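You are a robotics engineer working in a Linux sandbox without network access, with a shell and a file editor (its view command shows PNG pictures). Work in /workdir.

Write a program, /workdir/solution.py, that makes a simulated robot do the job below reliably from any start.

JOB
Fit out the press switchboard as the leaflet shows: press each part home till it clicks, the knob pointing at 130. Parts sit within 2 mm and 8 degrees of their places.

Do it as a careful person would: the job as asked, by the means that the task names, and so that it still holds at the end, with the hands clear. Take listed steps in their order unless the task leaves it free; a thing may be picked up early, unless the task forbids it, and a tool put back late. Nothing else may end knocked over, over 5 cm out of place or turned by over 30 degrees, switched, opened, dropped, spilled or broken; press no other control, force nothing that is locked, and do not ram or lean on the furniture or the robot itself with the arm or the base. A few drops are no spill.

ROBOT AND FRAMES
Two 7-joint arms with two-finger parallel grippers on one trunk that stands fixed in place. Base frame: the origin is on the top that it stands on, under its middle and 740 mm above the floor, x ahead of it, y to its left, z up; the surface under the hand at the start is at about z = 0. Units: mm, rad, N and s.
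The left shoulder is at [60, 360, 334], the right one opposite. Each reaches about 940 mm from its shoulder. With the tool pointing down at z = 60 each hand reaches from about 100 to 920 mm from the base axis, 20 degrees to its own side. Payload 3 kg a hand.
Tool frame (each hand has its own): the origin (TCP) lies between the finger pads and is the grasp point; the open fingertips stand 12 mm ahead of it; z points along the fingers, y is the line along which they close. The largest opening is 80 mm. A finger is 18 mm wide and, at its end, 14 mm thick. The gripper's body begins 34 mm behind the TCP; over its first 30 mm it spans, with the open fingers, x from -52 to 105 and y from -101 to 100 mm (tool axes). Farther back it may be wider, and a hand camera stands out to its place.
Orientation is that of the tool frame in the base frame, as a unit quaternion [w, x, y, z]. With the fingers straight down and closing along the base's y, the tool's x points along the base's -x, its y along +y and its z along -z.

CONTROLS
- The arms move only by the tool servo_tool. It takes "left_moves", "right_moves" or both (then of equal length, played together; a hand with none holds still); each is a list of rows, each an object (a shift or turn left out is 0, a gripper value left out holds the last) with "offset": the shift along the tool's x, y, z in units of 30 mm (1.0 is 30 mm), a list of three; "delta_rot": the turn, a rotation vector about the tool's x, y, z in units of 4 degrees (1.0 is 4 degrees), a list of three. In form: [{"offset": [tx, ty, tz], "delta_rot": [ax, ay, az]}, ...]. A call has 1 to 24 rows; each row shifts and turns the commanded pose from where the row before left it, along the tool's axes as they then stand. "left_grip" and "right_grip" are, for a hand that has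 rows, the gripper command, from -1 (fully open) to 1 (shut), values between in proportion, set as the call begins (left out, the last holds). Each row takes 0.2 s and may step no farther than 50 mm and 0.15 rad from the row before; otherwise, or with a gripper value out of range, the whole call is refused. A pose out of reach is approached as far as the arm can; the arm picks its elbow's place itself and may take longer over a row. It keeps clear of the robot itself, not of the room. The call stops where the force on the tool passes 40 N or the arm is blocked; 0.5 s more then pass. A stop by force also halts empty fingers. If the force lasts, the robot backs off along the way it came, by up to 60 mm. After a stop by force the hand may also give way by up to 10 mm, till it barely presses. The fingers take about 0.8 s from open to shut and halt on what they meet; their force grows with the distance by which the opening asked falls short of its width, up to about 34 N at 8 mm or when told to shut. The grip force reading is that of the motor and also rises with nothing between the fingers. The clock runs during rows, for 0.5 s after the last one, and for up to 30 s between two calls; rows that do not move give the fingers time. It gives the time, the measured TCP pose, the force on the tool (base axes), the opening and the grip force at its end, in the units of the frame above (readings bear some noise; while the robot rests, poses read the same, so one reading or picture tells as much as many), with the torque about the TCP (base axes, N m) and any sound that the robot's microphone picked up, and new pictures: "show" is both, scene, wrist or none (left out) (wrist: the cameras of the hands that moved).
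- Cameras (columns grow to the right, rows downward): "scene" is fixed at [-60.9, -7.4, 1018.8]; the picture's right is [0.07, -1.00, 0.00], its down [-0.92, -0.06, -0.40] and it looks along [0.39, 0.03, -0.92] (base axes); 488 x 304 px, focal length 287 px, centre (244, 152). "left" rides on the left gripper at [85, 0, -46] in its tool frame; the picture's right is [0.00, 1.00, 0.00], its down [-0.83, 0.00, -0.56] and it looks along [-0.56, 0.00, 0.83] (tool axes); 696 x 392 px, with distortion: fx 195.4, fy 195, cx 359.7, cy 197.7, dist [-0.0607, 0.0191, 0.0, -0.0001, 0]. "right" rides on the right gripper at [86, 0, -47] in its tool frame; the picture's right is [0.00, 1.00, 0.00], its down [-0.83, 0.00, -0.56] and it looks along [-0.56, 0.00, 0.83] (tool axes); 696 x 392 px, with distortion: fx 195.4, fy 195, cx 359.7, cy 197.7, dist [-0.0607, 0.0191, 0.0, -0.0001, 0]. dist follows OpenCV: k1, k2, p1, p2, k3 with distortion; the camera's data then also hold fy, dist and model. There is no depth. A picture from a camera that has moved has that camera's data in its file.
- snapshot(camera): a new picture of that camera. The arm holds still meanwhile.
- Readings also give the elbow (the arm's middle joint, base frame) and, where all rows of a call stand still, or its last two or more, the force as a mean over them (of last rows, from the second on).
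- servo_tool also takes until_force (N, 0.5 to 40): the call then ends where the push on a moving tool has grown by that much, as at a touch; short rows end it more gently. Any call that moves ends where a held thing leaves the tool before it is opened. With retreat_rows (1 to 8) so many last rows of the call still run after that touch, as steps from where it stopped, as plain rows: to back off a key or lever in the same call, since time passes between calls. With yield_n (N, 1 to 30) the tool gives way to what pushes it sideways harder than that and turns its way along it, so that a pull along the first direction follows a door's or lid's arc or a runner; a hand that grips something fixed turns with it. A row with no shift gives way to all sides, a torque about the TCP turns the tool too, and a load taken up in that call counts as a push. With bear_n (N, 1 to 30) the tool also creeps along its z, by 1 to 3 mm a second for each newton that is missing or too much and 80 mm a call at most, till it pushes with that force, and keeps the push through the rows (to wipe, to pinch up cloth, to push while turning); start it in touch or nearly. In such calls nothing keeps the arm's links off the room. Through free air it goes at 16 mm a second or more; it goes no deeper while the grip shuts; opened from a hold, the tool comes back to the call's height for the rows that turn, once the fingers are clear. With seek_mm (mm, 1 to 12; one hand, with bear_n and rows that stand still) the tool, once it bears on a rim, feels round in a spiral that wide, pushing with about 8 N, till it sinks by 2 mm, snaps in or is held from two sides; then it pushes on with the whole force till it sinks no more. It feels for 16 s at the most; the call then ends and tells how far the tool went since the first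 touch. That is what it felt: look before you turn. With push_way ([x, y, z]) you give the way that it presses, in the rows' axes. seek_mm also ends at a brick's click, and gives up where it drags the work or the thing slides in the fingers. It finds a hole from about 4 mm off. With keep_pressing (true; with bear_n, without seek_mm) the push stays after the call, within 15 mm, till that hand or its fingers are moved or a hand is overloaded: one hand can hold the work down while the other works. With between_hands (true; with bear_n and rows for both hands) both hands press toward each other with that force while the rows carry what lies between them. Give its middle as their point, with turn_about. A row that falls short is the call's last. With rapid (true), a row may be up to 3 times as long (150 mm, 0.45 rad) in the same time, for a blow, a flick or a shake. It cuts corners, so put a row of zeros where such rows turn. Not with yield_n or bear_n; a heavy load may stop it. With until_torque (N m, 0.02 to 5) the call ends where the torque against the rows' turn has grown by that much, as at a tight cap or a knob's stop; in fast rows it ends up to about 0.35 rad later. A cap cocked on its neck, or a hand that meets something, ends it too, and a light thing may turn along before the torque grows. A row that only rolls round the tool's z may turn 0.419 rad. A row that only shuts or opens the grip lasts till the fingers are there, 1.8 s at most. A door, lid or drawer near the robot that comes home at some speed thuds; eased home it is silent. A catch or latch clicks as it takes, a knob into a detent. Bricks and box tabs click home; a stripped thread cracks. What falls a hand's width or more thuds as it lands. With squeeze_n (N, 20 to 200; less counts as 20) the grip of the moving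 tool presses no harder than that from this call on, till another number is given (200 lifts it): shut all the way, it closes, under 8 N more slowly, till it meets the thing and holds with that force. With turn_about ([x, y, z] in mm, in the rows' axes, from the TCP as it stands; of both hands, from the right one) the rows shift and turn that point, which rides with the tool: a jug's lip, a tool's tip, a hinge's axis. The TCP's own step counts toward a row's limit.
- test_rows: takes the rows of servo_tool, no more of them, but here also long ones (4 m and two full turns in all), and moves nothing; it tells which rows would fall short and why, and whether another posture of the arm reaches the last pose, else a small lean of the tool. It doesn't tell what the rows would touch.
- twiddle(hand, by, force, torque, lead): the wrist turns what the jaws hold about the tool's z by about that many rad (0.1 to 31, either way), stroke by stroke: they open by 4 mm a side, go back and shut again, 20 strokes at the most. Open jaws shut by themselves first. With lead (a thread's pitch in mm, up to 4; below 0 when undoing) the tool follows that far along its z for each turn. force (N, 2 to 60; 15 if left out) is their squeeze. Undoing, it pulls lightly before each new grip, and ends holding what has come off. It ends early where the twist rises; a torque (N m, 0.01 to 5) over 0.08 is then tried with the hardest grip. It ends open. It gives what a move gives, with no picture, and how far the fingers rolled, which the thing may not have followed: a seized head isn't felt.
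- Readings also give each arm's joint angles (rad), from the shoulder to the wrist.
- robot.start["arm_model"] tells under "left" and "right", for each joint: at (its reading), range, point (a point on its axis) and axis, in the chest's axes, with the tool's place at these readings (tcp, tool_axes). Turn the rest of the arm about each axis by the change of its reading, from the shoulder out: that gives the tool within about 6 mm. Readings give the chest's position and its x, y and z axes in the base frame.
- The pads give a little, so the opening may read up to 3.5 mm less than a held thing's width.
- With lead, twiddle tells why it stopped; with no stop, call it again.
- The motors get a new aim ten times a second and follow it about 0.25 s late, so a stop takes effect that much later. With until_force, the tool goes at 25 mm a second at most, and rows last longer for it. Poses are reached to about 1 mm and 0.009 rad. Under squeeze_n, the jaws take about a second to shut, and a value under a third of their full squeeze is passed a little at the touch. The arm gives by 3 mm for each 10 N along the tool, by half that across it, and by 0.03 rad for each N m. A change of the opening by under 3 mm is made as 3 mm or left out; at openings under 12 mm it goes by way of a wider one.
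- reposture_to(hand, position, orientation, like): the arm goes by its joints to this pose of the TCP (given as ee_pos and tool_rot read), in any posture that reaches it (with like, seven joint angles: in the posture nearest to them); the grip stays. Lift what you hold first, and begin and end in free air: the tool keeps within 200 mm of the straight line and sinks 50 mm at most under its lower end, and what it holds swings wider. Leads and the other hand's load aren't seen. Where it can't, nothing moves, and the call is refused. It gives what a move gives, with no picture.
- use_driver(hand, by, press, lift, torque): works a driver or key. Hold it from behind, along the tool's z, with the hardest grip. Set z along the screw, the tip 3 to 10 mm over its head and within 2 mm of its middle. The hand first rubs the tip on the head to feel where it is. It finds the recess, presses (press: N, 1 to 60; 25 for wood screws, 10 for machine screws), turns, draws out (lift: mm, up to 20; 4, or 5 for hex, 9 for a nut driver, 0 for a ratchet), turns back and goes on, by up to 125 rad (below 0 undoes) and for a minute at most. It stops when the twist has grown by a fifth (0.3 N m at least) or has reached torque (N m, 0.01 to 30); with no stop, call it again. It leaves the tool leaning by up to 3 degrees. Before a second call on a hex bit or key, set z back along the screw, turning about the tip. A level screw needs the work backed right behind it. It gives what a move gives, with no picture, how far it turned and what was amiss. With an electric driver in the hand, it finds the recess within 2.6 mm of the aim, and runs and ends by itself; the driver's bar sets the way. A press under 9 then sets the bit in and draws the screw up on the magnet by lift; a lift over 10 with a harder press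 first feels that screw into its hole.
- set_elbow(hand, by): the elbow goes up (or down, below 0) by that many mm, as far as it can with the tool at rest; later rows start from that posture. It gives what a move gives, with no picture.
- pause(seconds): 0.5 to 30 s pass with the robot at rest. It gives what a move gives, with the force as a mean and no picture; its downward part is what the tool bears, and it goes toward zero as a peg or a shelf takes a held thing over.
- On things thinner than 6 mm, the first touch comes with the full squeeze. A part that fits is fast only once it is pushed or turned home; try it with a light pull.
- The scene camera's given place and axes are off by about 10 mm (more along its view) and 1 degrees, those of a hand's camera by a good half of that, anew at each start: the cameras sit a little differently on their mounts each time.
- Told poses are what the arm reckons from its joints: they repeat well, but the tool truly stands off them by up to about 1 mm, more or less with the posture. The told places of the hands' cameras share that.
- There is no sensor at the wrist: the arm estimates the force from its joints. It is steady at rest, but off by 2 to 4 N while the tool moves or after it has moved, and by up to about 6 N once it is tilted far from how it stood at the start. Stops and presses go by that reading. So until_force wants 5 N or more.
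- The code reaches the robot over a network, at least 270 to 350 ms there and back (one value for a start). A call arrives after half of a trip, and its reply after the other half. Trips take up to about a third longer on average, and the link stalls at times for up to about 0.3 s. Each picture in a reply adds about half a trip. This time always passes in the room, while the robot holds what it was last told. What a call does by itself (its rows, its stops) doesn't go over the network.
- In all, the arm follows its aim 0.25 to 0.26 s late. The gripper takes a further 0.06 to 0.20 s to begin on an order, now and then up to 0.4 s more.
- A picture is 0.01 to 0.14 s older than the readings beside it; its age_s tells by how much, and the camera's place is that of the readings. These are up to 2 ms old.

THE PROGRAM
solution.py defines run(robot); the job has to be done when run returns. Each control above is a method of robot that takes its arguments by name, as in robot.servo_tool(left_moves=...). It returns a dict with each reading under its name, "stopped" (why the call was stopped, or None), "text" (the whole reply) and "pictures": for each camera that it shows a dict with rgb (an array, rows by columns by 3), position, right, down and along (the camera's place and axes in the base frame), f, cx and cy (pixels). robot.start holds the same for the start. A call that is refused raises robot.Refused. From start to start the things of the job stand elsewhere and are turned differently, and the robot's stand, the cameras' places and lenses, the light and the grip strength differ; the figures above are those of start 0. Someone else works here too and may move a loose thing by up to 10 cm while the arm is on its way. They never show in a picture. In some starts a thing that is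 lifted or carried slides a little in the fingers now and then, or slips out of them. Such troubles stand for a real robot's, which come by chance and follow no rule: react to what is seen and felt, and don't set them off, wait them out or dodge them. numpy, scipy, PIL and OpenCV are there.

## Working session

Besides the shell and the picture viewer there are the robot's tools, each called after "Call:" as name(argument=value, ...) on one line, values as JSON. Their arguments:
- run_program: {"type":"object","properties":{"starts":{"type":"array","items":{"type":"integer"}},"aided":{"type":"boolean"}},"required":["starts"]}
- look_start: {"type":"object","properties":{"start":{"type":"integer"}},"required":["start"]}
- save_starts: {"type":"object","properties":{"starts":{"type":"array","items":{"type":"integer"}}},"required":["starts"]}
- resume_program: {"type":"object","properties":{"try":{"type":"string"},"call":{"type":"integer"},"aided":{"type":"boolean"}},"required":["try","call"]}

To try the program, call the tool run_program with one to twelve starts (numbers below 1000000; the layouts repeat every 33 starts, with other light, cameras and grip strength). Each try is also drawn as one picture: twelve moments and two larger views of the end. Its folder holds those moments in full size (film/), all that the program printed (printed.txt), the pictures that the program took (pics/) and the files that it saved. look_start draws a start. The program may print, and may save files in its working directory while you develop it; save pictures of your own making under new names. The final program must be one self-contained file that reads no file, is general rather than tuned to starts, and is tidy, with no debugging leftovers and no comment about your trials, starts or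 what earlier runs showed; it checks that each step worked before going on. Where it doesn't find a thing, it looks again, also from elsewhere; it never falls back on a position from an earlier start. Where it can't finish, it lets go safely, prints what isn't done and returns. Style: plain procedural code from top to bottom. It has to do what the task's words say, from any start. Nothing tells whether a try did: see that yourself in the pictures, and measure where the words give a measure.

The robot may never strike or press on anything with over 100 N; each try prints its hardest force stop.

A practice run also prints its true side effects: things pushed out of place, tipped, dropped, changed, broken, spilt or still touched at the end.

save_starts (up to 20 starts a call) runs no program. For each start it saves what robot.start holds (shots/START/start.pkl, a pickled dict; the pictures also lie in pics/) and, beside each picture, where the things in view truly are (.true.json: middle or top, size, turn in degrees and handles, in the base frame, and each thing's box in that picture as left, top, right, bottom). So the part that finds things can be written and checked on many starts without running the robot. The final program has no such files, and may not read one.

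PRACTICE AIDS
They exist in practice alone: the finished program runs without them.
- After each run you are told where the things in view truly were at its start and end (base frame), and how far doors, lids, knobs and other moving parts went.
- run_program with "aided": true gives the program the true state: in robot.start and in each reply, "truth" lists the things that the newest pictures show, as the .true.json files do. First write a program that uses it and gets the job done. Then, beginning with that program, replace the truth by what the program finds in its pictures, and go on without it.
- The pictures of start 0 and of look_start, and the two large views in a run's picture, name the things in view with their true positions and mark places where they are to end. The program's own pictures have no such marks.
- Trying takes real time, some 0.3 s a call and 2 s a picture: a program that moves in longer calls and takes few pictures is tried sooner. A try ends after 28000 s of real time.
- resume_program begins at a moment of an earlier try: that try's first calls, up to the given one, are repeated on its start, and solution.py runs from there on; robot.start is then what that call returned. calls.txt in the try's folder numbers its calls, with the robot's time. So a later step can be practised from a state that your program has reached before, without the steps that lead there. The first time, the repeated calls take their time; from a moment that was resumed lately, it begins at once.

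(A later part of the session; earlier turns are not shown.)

Call:
run_program(starts=[528,529,530,531,532,533,534,535,536,537,538,539])

```text
start 528: the program ran to its end; ended at 1166 s after 582 calls; force stops 2, the hardest at 40 N; side effects: none; picture: runs/059_start528/film.png
truly, at the start (base frame, mm): fuse carrier middle [212.0, 181.0, 20.0], turned 131.0 degrees; fuse carrier middle [242.0, 266.0, 24.0], turned -20.0 degrees; heater relay middle [451.0, 354.0, 27.0], turned 76.0 degrees; press timer middle [425.0, 190.0, 49.0], turned -90.0 degrees; red pilot lamp middle [191.0, -266.0, 15.0], turned -10.0 degrees; green pilot lamp middle [312.0, -387.0, 23.0], turned -62.0 degrees; heat knob middle [244.0, -317.0, 22.0], turned -95.0 degrees; terminal cover middle [334.0, -232.0, 23.0], turned 59.0 degrees; switchboard leaflet middle [620.0, -235.0, 133.0], turned -91.0 degrees; blue work shorts middle [626.0, 319.0, 33.0], its own corners (two of the hem, then the upper outer ends) [[574.0, 328.0, 1.0], [579.0, 211.0, 1.0], [687.0, 197.0, 3.0], [714.0, 346.0, 3.0]], the middle of its top edge [642.0, 241.0, 1.0], 18% lying open; press switchboard middle [365.0, -20.0, 41.0], turned -90.0 degrees; electrical parts board middle [365.0, -20.0, 13.0], turned -90.0 degrees
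truly, at the end (base frame, mm): fuse carrier middle [405.0, 92.0, 74.0], turned 90.0 degrees; fuse carrier middle [405.0, 42.0, 74.0], turned 90.0 degrees; heater relay middle [410.0, -30.0, 82.0], turned -90.0 degrees; press timer middle [410.0, -112.0, 89.0], turned -90.0 degrees; red pilot lamp middle [317.0, 92.0, 70.0], turned 111.0 degrees; green pilot lamp middle [317.0, 42.0, 70.0], turned 131.0 degrees; heat knob middle [313.0, -30.0, 65.0], turned -90.0 degrees; terminal cover middle [313.0, -112.0, 63.0], turned 90.0 degrees
All parts have clicked home.

start 529: the program ran to its end; ended at 1026 s after 507 calls; force stops 0; side effects: none; picture: runs/059_start529/film.png
truly, at the start (base frame, mm): fuse carrier middle [386.0, 181.0, 24.0], turned -158.0 degrees; fuse carrier middle [346.0, 313.0, 24.0], turned 126.0 degrees; heater relay middle [253.0, 322.0, 27.0], turned -142.0 degrees; press timer middle [198.0, 191.0, 28.0], turned 180.0 degrees; red pilot lamp middle [312.0, -353.0, 23.0], turned 0.0 degrees; green pilot lamp middle [271.0, -267.0, 23.0], turned 153.0 degrees; heat knob middle [271.0, -431.0, 10.0], turned 129.0 degrees; terminal cover middle [362.0, -207.0, 23.0], turned -24.0 degrees; blue work shorts middle [626.0, 320.0, 33.0], its own corners (two of the hem, then the upper outer ends) [[573.0, 328.0, 1.0], [578.0, 211.0, 1.0], [687.0, 197.0, 3.0], [714.0, 346.0, 3.0]], the middle of its top edge [642.0, 242.0, 1.0], 18% lying open; switchboard leaflet middle [623.0, -195.0, 133.0], turned -88.0 degrees; press switchboard middle [365.0, -20.0, 41.0], turned -90.0 degrees; electrical parts board middle [365.0, -20.0, 13.0], turned -90.0 degrees
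truly, at the end (base frame, mm): fuse carrier middle [406.0, 92.0, 74.0], turned 90.0 degrees; fuse carrier middle [406.0, 42.0, 74.0], turned 90.0 degrees; heater relay middle [410.0, -30.0, 82.0], turned -90.0 degrees; press timer middle [410.0, -112.0, 89.0], turned -90.0 degrees; red pilot lamp middle [317.0, 92.0, 70.0], turned 93.0 degrees; green pilot lamp middle [317.0, 42.0, 70.0], turned 90.0 degrees; heat knob middle [313.0, -30.0, 65.0], turned -90.0 degrees; terminal cover middle [313.0, -112.0, 63.0], turned -91.0 degrees
All parts have clicked home.

start 530: the program ran to its end; ended at 767 s after 397 calls; force stops 0; side effects: none; picture: runs/059_start530/film.png
truly, at the start (base frame, mm): fuse carrier middle [303.0, -136.0, 24.0], turned 142.0 degrees; fuse carrier middle [207.0, -272.0, 14.0], turned 175.0 degrees; heater relay middle [362.0, -289.0, 27.0], turned -61.0 degrees; press timer middle [445.0, -108.0, 34.0], turned 73.0 degrees; red pilot lamp middle [161.0, -787.0, 11.0], turned 22.0 degrees; green pilot lamp middle [272.0, -739.0, 23.0], turned -75.0 degrees; heat knob middle [284.0, -844.0, 22.0], turned 106.0 degrees; terminal cover middle [399.0, -748.0, 23.0], turned 94.0 degrees; blue work shorts middle [626.0, -130.0, 33.0], its own corners (two of the hem, then the upper outer ends) [[574.0, -122.0, 1.0], [579.0, -239.0, 1.0], [687.0, -253.0, 3.0], [714.0, -104.0, 3.0]], the middle of its top edge [643.0, -208.0, 1.0], 18% lying open; green tray middle [380.0, 192.0, 20.0], turned -90.0 degrees
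truly, at the end (base frame, mm): fuse carrier middle [406.0, -358.0, 74.0], turned 90.0 degrees; fuse carrier middle [406.0, -408.0, 74.0], turned 90.0 degrees; heater relay middle [410.0, -480.0, 82.0], turned -90.0 degrees; press timer middle [411.0, -562.0, 89.0], turned -90.0 degrees; red pilot lamp middle [317.0, -358.0, 70.0], turned -176.0 degrees; green pilot lamp middle [317.0, -408.0, 70.0], turned 62.0 degrees; heat knob middle [313.0, -480.0, 65.0], turned -90.0 degrees; terminal cover middle [313.0, -562.0, 63.0], turned 90.0 degrees; pressed foil bowl middle [303.0, 791.0, 17.0], turned -90.0 degrees
All parts have clicked home.

start 531: the program ran to its end; ended at 975 s after 503 calls; force stops 0; side effects: none; picture: runs/059_start531/film.png
truly, at the start (base frame, mm): fuse carrier middle [271.0, 416.0, 24.0], turned -119.0 degrees; fuse carrier middle [250.0, 276.0, 24.0], turned 162.0 degrees; heater relay middle [475.0, 403.0, 27.0], turned 100.0 degrees; press timer middle [402.0, 419.0, 34.0], turned 91.0 degrees; red pilot lamp middle [285.0, -288.0, 23.0], turned -28.0 degrees; green pilot lamp middle [230.0, -342.0, 11.0], turned -117.0 degrees; heat knob middle [311.0, -151.0, 22.0], turned 16.0 degrees; terminal cover middle [444.0, -133.0, 23.0], turned 136.0 degrees; switchboard leaflet middle [621.0, -82.0, 133.0], turned -90.0 degrees; blue work shorts middle [626.0, 419.0, 33.0], its own corners (two of the hem, then the upper outer ends) [[574.0, 428.0, 1.0], [579.0, 311.0, 1.0], [687.0, 297.0, 3.0], [714.0, 446.0, 3.0]], the middle of its top edge [642.0, 341.0, 1.0], 18% lying open; press switchboard middle [365.0, 80.0, 41.0], turned -90.0 degrees; electrical parts board middle [365.0, 80.0, 13.0],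 turned -90.0 degrees
truly, at the end (base frame, mm): fuse carrier middle [406.0, 142.0, 74.0], turned 90.0 degrees; fuse carrier middle [405.0, 192.0, 74.0], turned 90.0 degrees; heater relay middle [410.0, 70.0, 82.0], turned -90.0 degrees; press timer middle [410.0, -12.0, 89.0], turned -90.0 degrees; red pilot lamp middle [317.0, 192.0, 70.0], turned -77.0 degrees; green pilot lamp middle [317.0, 142.0, 70.0], turned -100.0 degrees; heat knob middle [313.0, 70.0, 65.0], turned -89.0 degrees; terminal cover middle [313.0, -12.0, 63.0], turned -90.0 degrees
All parts have clicked home.

start 532: the program ran to its end; ended at 1074 s after 520 calls; force stops 1, the hardest at 40 N; side effects: none; picture: runs/059_start532/film.png
truly, at the start (base frame, mm): fuse carrier middle [289.0, 312.0, 24.0], turned -162.0 degrees; heater relay middle [390.0, 327.0, 27.0], turned 17.0 degrees; press timer middle [374.0, 187.0, 34.0], turned 174.0 degrees; red pilot lamp middle [282.0, -396.0, 23.0], turned 150.0 degrees; green pilot lamp middle [244.0, -345.0, 23.0], turned 37.0 degrees; heat knob middle [261.0, -295.0, 22.0], turned 111.0 degrees; terminal cover middle [408.0, -288.0, 23.0], turned 19.0 degrees; switchboard leaflet middle [624.0, -244.0, 133.0], turned -90.0 degrees; blue work shorts middle [626.0, 319.0, 33.0], its own corners (two of the hem, then the upper outer ends) [[574.0, 328.0, 1.0], [579.0, 211.0, 1.0], [687.0, 197.0, 3.0], [714.0, 346.0, 3.0]], the middle of its top edge [642.0, 241.0, 1.0], 18% lying open
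truly, at the end (base frame, mm): fuse carrier middle [405.0, 42.0, 74.0], turned 90.0 degrees; fuse carrier middle [405.0, 92.0, 74.0], turned -90.0 degrees; heater relay middle [410.0, -30.0, 82.0], turned -90.0 degrees; press timer middle [410.0, -112.0, 89.0], turned -90.0 degrees; red pilot lamp middle [317.0, 92.0, 70.0], turned 109.0 degrees; green pilot lamp middle [317.0, 42.0, 70.0], turned 97.0 degrees; heat knob middle [313.0, -30.0, 65.0], turned -89.0 degrees; terminal cover middle [313.0, -112.0, 63.0], turned 90.0 degrees
All parts have clicked home.

start 533: the program ran to its end; ended at 1422 s after 714 calls; force stops 0; side effects: none; picture: runs/059_start533/film.png
truly, at the start (base frame, mm): fuse carrier middle [186.0, -100.0, 24.0], turned -79.0 degrees; fuse carrier middle [385.0, -33.0, 22.0], turned 56.0 degrees; heater relay middle [296.0, -246.0, 28.0], turned -48.0 degrees; press timer middle [193.0, -194.0, 34.0], turned 163.0 degrees; red pilot lamp middle [200.0, -625.0, 23.0], turned -57.0 degrees; green pilot lamp middle [255.0, -728.0, 23.0], turned -23.0 degrees; heat knob middle [163.0, -772.0, 17.0], turned -157.0 degrees; terminal cover middle [325.0, -680.0, 23.0], turned 148.0 degrees; blue work shorts middle [576.0, -81.0, 33.0], its own corners (two of the hem, then the upper outer ends) [[524.0, -72.0, 1.0], [529.0, -189.0, 1.0], [637.0, -203.0, 3.0], [664.0, -54.0, 3.0]], the middle of its top edge [592.0, -159.0, 1.0], 18% lying open
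truly, at the end (base frame, mm): fuse carrier middle [356.0, -358.0, 74.0], turned 90.0 degrees; fuse carrier middle [356.0, -308.0, 74.0], turned 90.0 degrees; heater relay middle [360.0, -430.0, 82.0], turned -90.0 degrees; press timer middle [360.0, -512.0, 89.0], turned -90.0 degrees; red pilot lamp middle [267.0, -308.0, 70.0], turned 75.0 degrees; green pilot lamp middle [267.0, -358.0, 70.0], turned 85.0 degrees; heat knob middle [263.0, -430.0, 65.0], turned -89.0 degrees; terminal cover middle [263.0, -512.0, 63.0], turned -90.0 degrees
All parts have clicked home.

start 534: the program ran to its end; ended at 1257 s after 613 calls; force stops 0; side effects: none; picture: runs/059_start534/film.png
truly, at the start (base frame, mm): fuse carrier middle [206.0, 244.0, 12.0], turned 0.0 degrees; fuse carrier middle [260.0, 384.0, 24.0], turned -63.0 degrees; heater relay middle [411.0, 477.0, 22.0], turned 90.0 degrees; press timer middle [372.0, 298.0, 34.0], turned 99.0 degrees; red pilot lamp middle [272.0, -92.0, 23.0], turned 129.0 degrees; green pilot lamp middle [239.0, -213.0, 23.0], turned 71.0 degrees; heat knob middle [242.0, -320.0, 16.0], turned 176.0 degrees; terminal cover middle [404.0, -111.0, 23.0], turned -122.0 degrees; switchboard leaflet middle [623.0, -151.0, 133.0], turned -90.0 degrees; blue work shorts middle [626.0, 419.0, 33.0], its own corners (two of the hem, then the upper outer ends) [[574.0, 428.0, 1.0], [579.0, 311.0, 1.0], [687.0, 297.0, 3.0], [714.0, 446.0, 3.0]], the middle of its top edge [642.0, 341.0, 1.0], 18% lying open; press switchboard middle [365.0, 80.0, 41.0], turned -90.0 degrees; electrical parts board middle [365.0, 80.0, 13.0], turned -90.0 degrees
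truly, at the end (base frame, mm): fuse carrier middle [405.0, 142.0, 74.0], turned 90.0 degrees; fuse carrier middle [406.0, 192.0, 74.0], turned -90.0 degrees; heater relay middle [410.0, 70.0, 82.0], turned -90.0 degrees; press timer middle [410.0, -12.0, 89.0], turned -90.0 degrees; red pilot lamp middle [317.0, 192.0, 70.0], turned -148.0 degrees; green pilot lamp middle [317.0, 142.0, 70.0], turned -126.0 degrees; heat knob middle [313.0, 70.0, 65.0], turned -89.0 degrees; terminal cover middle [313.0, -12.0, 63.0], turned 90.0 degrees
All parts have clicked home.

start 535: the program ran to its end; ended at 958 s after 486 calls; force stops 1, the hardest at 40 N; side effects: none; picture: runs/059_start535/film.png
truly, at the start (base frame, mm): fuse carrier middle [327.0, 4.0, 24.0], turned -62.0 degrees; fuse carrier middle [361.0, -156.0, 24.0], turned 9.0 degrees; heater relay middle [248.0, -178.0, 27.0], turned 168.0 degrees; press timer middle [425.0, -160.0, 49.0], turned -90.0 degrees; red pilot lamp middle [237.0, -611.0, 23.0], turned 139.0 degrees; green pilot lamp middle [262.0, -811.0, 11.0], turned 40.0 degrees; heat knob middle [288.0, -659.0, 22.0], turned -32.0 degrees; terminal cover middle [463.0, -594.0, 23.0], turned -174.0 degrees; blue work shorts middle [626.0, -30.0, 33.0], its own corners (two of the hem, then the upper outer ends) [[574.0, -22.0, 1.0], [579.0, -139.0, 1.0], [687.0, -153.0, 3.0], [714.0, -4.0, 3.0]], the middle of its top edge [642.0, -108.0, 1.0], 18% lying open; press switchboard middle [365.0, -370.0, 41.0], turned -90.0 degrees; electrical parts board middle [365.0, -370.0, 13.0], turned -90.0 degrees; switchboard leaflet middle [617.0, -587.0, 133.0], turned -91.0 degrees
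truly, at the end (base frame, mm): fuse carrier middle [406.0, -308.0, 74.0], turned 90.0 degrees; fuse carrier middle [406.0, -258.0, 74.0], turned 90.0 degrees; heater relay middle [410.0, -380.0, 82.0], turned -90.0 degrees; press timer middle [410.0, -462.0, 89.0], turned -90.0 degrees; red pilot lamp middle [317.0, -258.0, 70.0], turned 25.0 degrees; green pilot lamp middle [317.0, -308.0, 70.0], turned 16.0 degrees; heat knob middle [313.0, -380.0, 65.0], turned -88.0 degrees; terminal cover middle [313.0, -462.0, 63.0], turned 90.0 degrees; wooden stacking cup middle [310.0, 640.0, 17.0], turned -90.0 degrees
All parts have clicked home.

start 536: the program ran to its end; ended at 964 s after 500 calls; force stops 1, the hardest at 40 N; side effects: none; picture: runs/059_start536/film.png
truly, at the start (base frame, mm): fuse carrier middle [401.0, -12.0, 24.0], turned -109.0 degrees; fuse carrier middle [230.0, -133.0, 26.0], turned 92.0 degrees; heater relay middle [337.0, -41.0, 28.0], turned 167.0 degrees; press timer middle [425.0, -152.0, 34.0], turned 15.0 degrees; red pilot lamp middle [232.0, -607.0, 23.0], turned -73.0 degrees; green pilot lamp middle [186.0, -798.0, 11.0], turned 98.0 degrees; heat knob middle [204.0, -694.0, 22.0], turned 116.0 degrees; terminal cover middle [316.0, -626.0, 23.0], turned 22.0 degrees; blue work shorts middle [576.0, -31.0, 33.0], its own corners (two of the hem, then the upper outer ends) [[524.0, -22.0, 1.0], [529.0, -139.0, 1.0], [637.0, -153.0, 3.0], [664.0, -4.0, 3.0]], the middle of its top edge [592.0, -109.0, 1.0], 18% lying open
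truly, at the end (base frame, mm): fuse carrier middle [356.0, -258.0, 74.0], turned 90.0 degrees; fuse carrier middle [356.0, -308.0, 74.0], turned -90.0 degrees; heater relay middle [360.0, -380.0, 82.0], turned -90.0 degrees; press timer middle [360.0, -462.0, 89.0], turned -90.0 degrees; red pilot lamp middle [267.0, -258.0, 70.0], turned 83.0 degrees; green pilot lamp middle [267.0, -308.0, 70.0], turned -46.0 degrees; heat knob middle [263.0, -380.0, 65.0], turned -89.0 degrees; terminal cover middle [263.0, -462.0, 63.0], turned 90.0 degrees; wooden stacking cup middle [260.0, 640.0, 17.0], turned -90.0 degrees
All parts have clicked home.

start 537: the program ran to its end; ended at 1441 s after 703 calls; force stops 2, the hardest at 40 N; side effects: none; picture: runs/059_start537/film.png
truly, at the start (base frame, mm): fuse carrier middle [206.0, 117.0, 19.0], turned -128.0 degrees; fuse carrier middle [212.0, 249.0, 12.0], turned 180.0 degrees; heater relay middle [351.0, 454.0, 27.0], turned 108.0 degrees; press timer middle [425.0, 290.0, 49.0], turned -90.0 degrees; red pilot lamp middle [145.0, -199.0, 11.0], turned 143.0 degrees; green pilot lamp middle [309.0, -222.0, 23.0], turned -167.0 degrees; heat knob middle [253.0, -312.0, 16.0], turned 44.0 degrees; terminal cover middle [387.0, -157.0, 23.0], turned 27.0 degrees; switchboard leaflet middle [626.0, -122.0, 133.0], turned -90.0 degrees; blue work shorts middle [626.0, 419.0, 33.0], its own corners (two of the hem, then the upper outer ends) [[574.0, 428.0, 1.0], [579.0, 311.0, 1.0], [687.0, 297.0, 3.0], [714.0, 446.0, 3.0]], the middle of its top edge [642.0, 341.0, 1.0], 18% lying open; press switchboard middle [365.0, 80.0, 41.0], turned -90.0 degrees; electrical parts board middle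 [365.0, 80.0, 13.0], turned -90.0 degrees
truly, at the end (base frame, mm): fuse carrier middle [405.0, 142.0, 74.0], turned 90.0 degrees; fuse carrier middle [406.0, 192.0, 74.0], turned 90.0 degrees; heater relay middle [410.0, 70.0, 82.0], turned -90.0 degrees; press timer middle [410.0, -12.0, 89.0], turned -90.0 degrees; red pilot lamp middle [317.0, 192.0, 70.0], turned 11.0 degrees; green pilot lamp middle [317.0, 142.0, 70.0], turned -130.0 degrees; heat knob middle [313.0, 70.0, 65.0], turned -90.0 degrees; terminal cover middle [313.0, -12.0, 63.0], turned 90.0 degrees
All parts have clicked home.

start 538: the program ran to its end; ended at 995 s after 514 calls; force stops 0; side effects: none; picture: runs/059_start538/film.png
truly, at the start (base frame, mm): fuse carrier middle [419.0, -269.0, 35.0], turned -154.0 degrees; fuse carrier middle [204.0, -537.0, 19.0], turned 162.0 degrees; heater relay middle [443.0, -91.0, 27.0], turned 91.0 degrees; press timer middle [202.0, -395.0, 29.0], turned -180.0 degrees; red pilot lamp middle [145.0, -864.0, 11.0], turned -138.0 degrees; green pilot lamp middle [262.0, -658.0, 23.0], turned 50.0 degrees; heat knob middle [313.0, -880.0, 10.0], turned -61.0 degrees; terminal cover middle [347.0, -733.0, 23.0], turned -153.0 degrees; blue work shorts middle [626.0, -130.0, 33.0], its own corners (two of the hem, then the upper outer ends) [[574.0, -122.0, 1.0], [579.0, -239.0, 1.0], [687.0, -253.0, 3.0], [714.0, -104.0, 3.0]], the middle of its top edge [643.0, -208.0, 1.0], 18% lying open; green tray middle [380.0, 192.0, 20.0], turned -90.0 degrees
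truly, at the end (base frame, mm): fuse carrier middle [405.0, -409.0, 74.0], turned -90.0 degrees; fuse carrier middle [406.0, -359.0, 74.0], turned -90.0 degrees; heater relay middle [411.0, -481.0, 82.0], turned -90.0 degrees; press timer middle [411.0, -563.0, 89.0], turned -90.0 degrees; red pilot lamp middle [318.0, -359.0, 70.0], turned -128.0 degrees; green pilot lamp middle [318.0, -409.0, 70.0], turned 87.0 degrees; heat knob middle [314.0, -481.0, 65.0], turned -91.0 degrees; terminal cover middle [314.0, -563.0, 63.0], turned -90.0 degrees; pressed foil bowl middle [303.0, 791.0, 17.0], turned -90.0 degrees
All parts have clicked home.

start 539: the program ran to its end; ended at 1399 s after 687 calls; force stops 0; side effects: none; picture: runs/059_start539/film.png
truly, at the start (base frame, mm): fuse carrier middle [207.0, 287.0, 19.0], turned -131.0 degrees; fuse carrier middle [209.0, 394.0, 20.0], turned 140.0 degrees; heater relay middle [283.0, 245.0, 27.0], turned -178.0 degrees; press timer middle [409.0, 453.0, 34.0], turned 77.0 degrees; red pilot lamp middle [238.0, -343.0, 11.0], turned -29.0 degrees; green pilot lamp middle [275.0, -260.0, 23.0], turned 156.0 degrees; heat knob middle [299.0, -335.0, 10.0], turned -88.0 degrees; terminal cover middle [361.0, -148.0, 23.0], turned -166.0 degrees; switchboard leaflet middle [613.0, -143.0, 133.0], turned -90.0 degrees; press switchboard middle [365.0, 80.0, 41.0], turned -90.0 degrees; electrical parts board middle [365.0, 80.0, 13.0], turned -90.0 degrees; blue work shorts middle [626.0, 420.0, 33.0], its own corners (two of the hem, then the upper outer ends) [[573.0, 428.0, 1.0], [578.0, 311.0, 1.0], [687.0, 297.0, 3.0], [714.0, 446.0, 3.0]], the middle of its top edge [642.0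, 342.0, 1.0], 18% lying open
truly, at the end (base frame, mm): fuse carrier middle [406.0, 142.0, 74.0], turned 90.0 degrees; fuse carrier middle [406.0, 192.0, 74.0], turned -90.0 degrees; heater relay middle [410.0, 70.0, 82.0], turned -90.0 degrees; press timer middle [410.0, -12.0, 89.0], turned -90.0 degrees; red pilot lamp middle [317.0, 192.0, 70.0], turned 30.0 degrees; green pilot lamp middle [317.0, 142.0, 70.0], turned -138.0 degrees; heat knob middle [313.0, 70.0, 65.0], turned -89.0 degrees; terminal cover middle [313.0, -12.0, 63.0], turned -90.0 degrees
All parts have clicked home.
```

View /workdir/runs/059_start537/film.png

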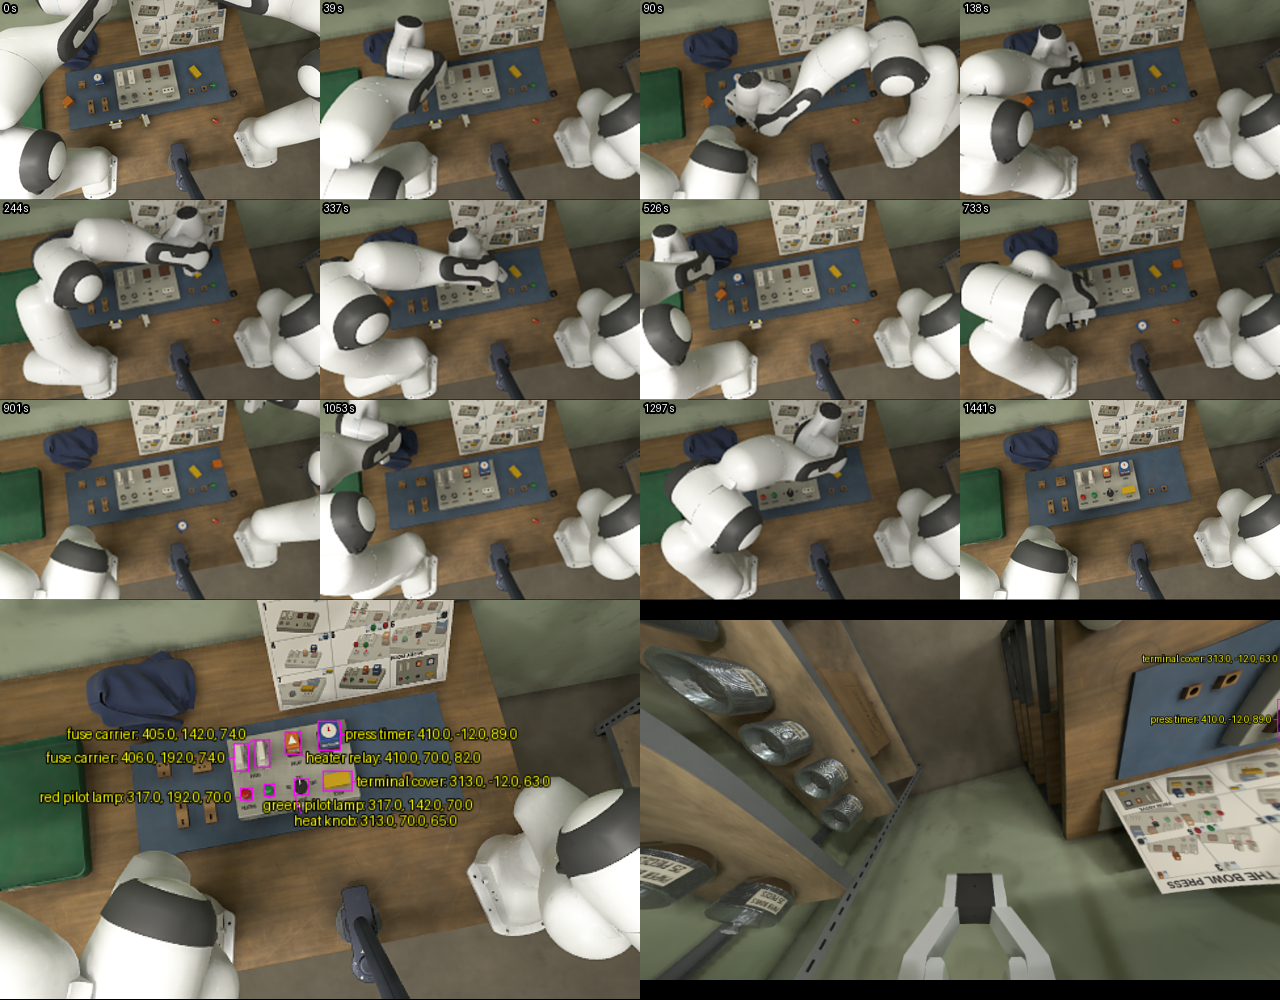

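```bash
cd /workdir; cmp solution.py tmp/final_B.py && cmp solution.py runs/059_start539/solution.py && echo same; for r in runs/05[78]_*; do echo "$r slid $(grep -c SLID $r/log.txt) gaveup $(grep -c 'gave up' $r/log.txt) dropped $(grep 'gave up' $r/log.txt | grep -c ' False ')"; done | awk '{s+=$3; g+=$5; d+=$7; if($3+$5>0) n++; if ($7>0) m++} END {print "slid",s,"gave up",g,"dropped",d,"tries with any",n,"tries with drop",m,"of",NR}'; grep -h "passed its limit" runs/05[78]_*/log.txt | cut -c1-60
```

```text
same
slid 9 gave up 18 dropped 15 tries with any 12 tries with drop 11 of 24
[995|101|v78]   pressed [0.1 0.6 1. ] [-0.1  0.1  0. ] ['sna
[535|41|v54]   pressed [ 1.3 -0.5  1.8] [-0.2 -0.2  0.2] ['s
[894|72|v70]   pressed [ 0.6 -0.   1.9] [ 0.2 -0.   0. ] ['s
[572|65|v54]   pressed [ 0.3 -0.7  0.2] [0.  0.1 0.2] ['snap
```

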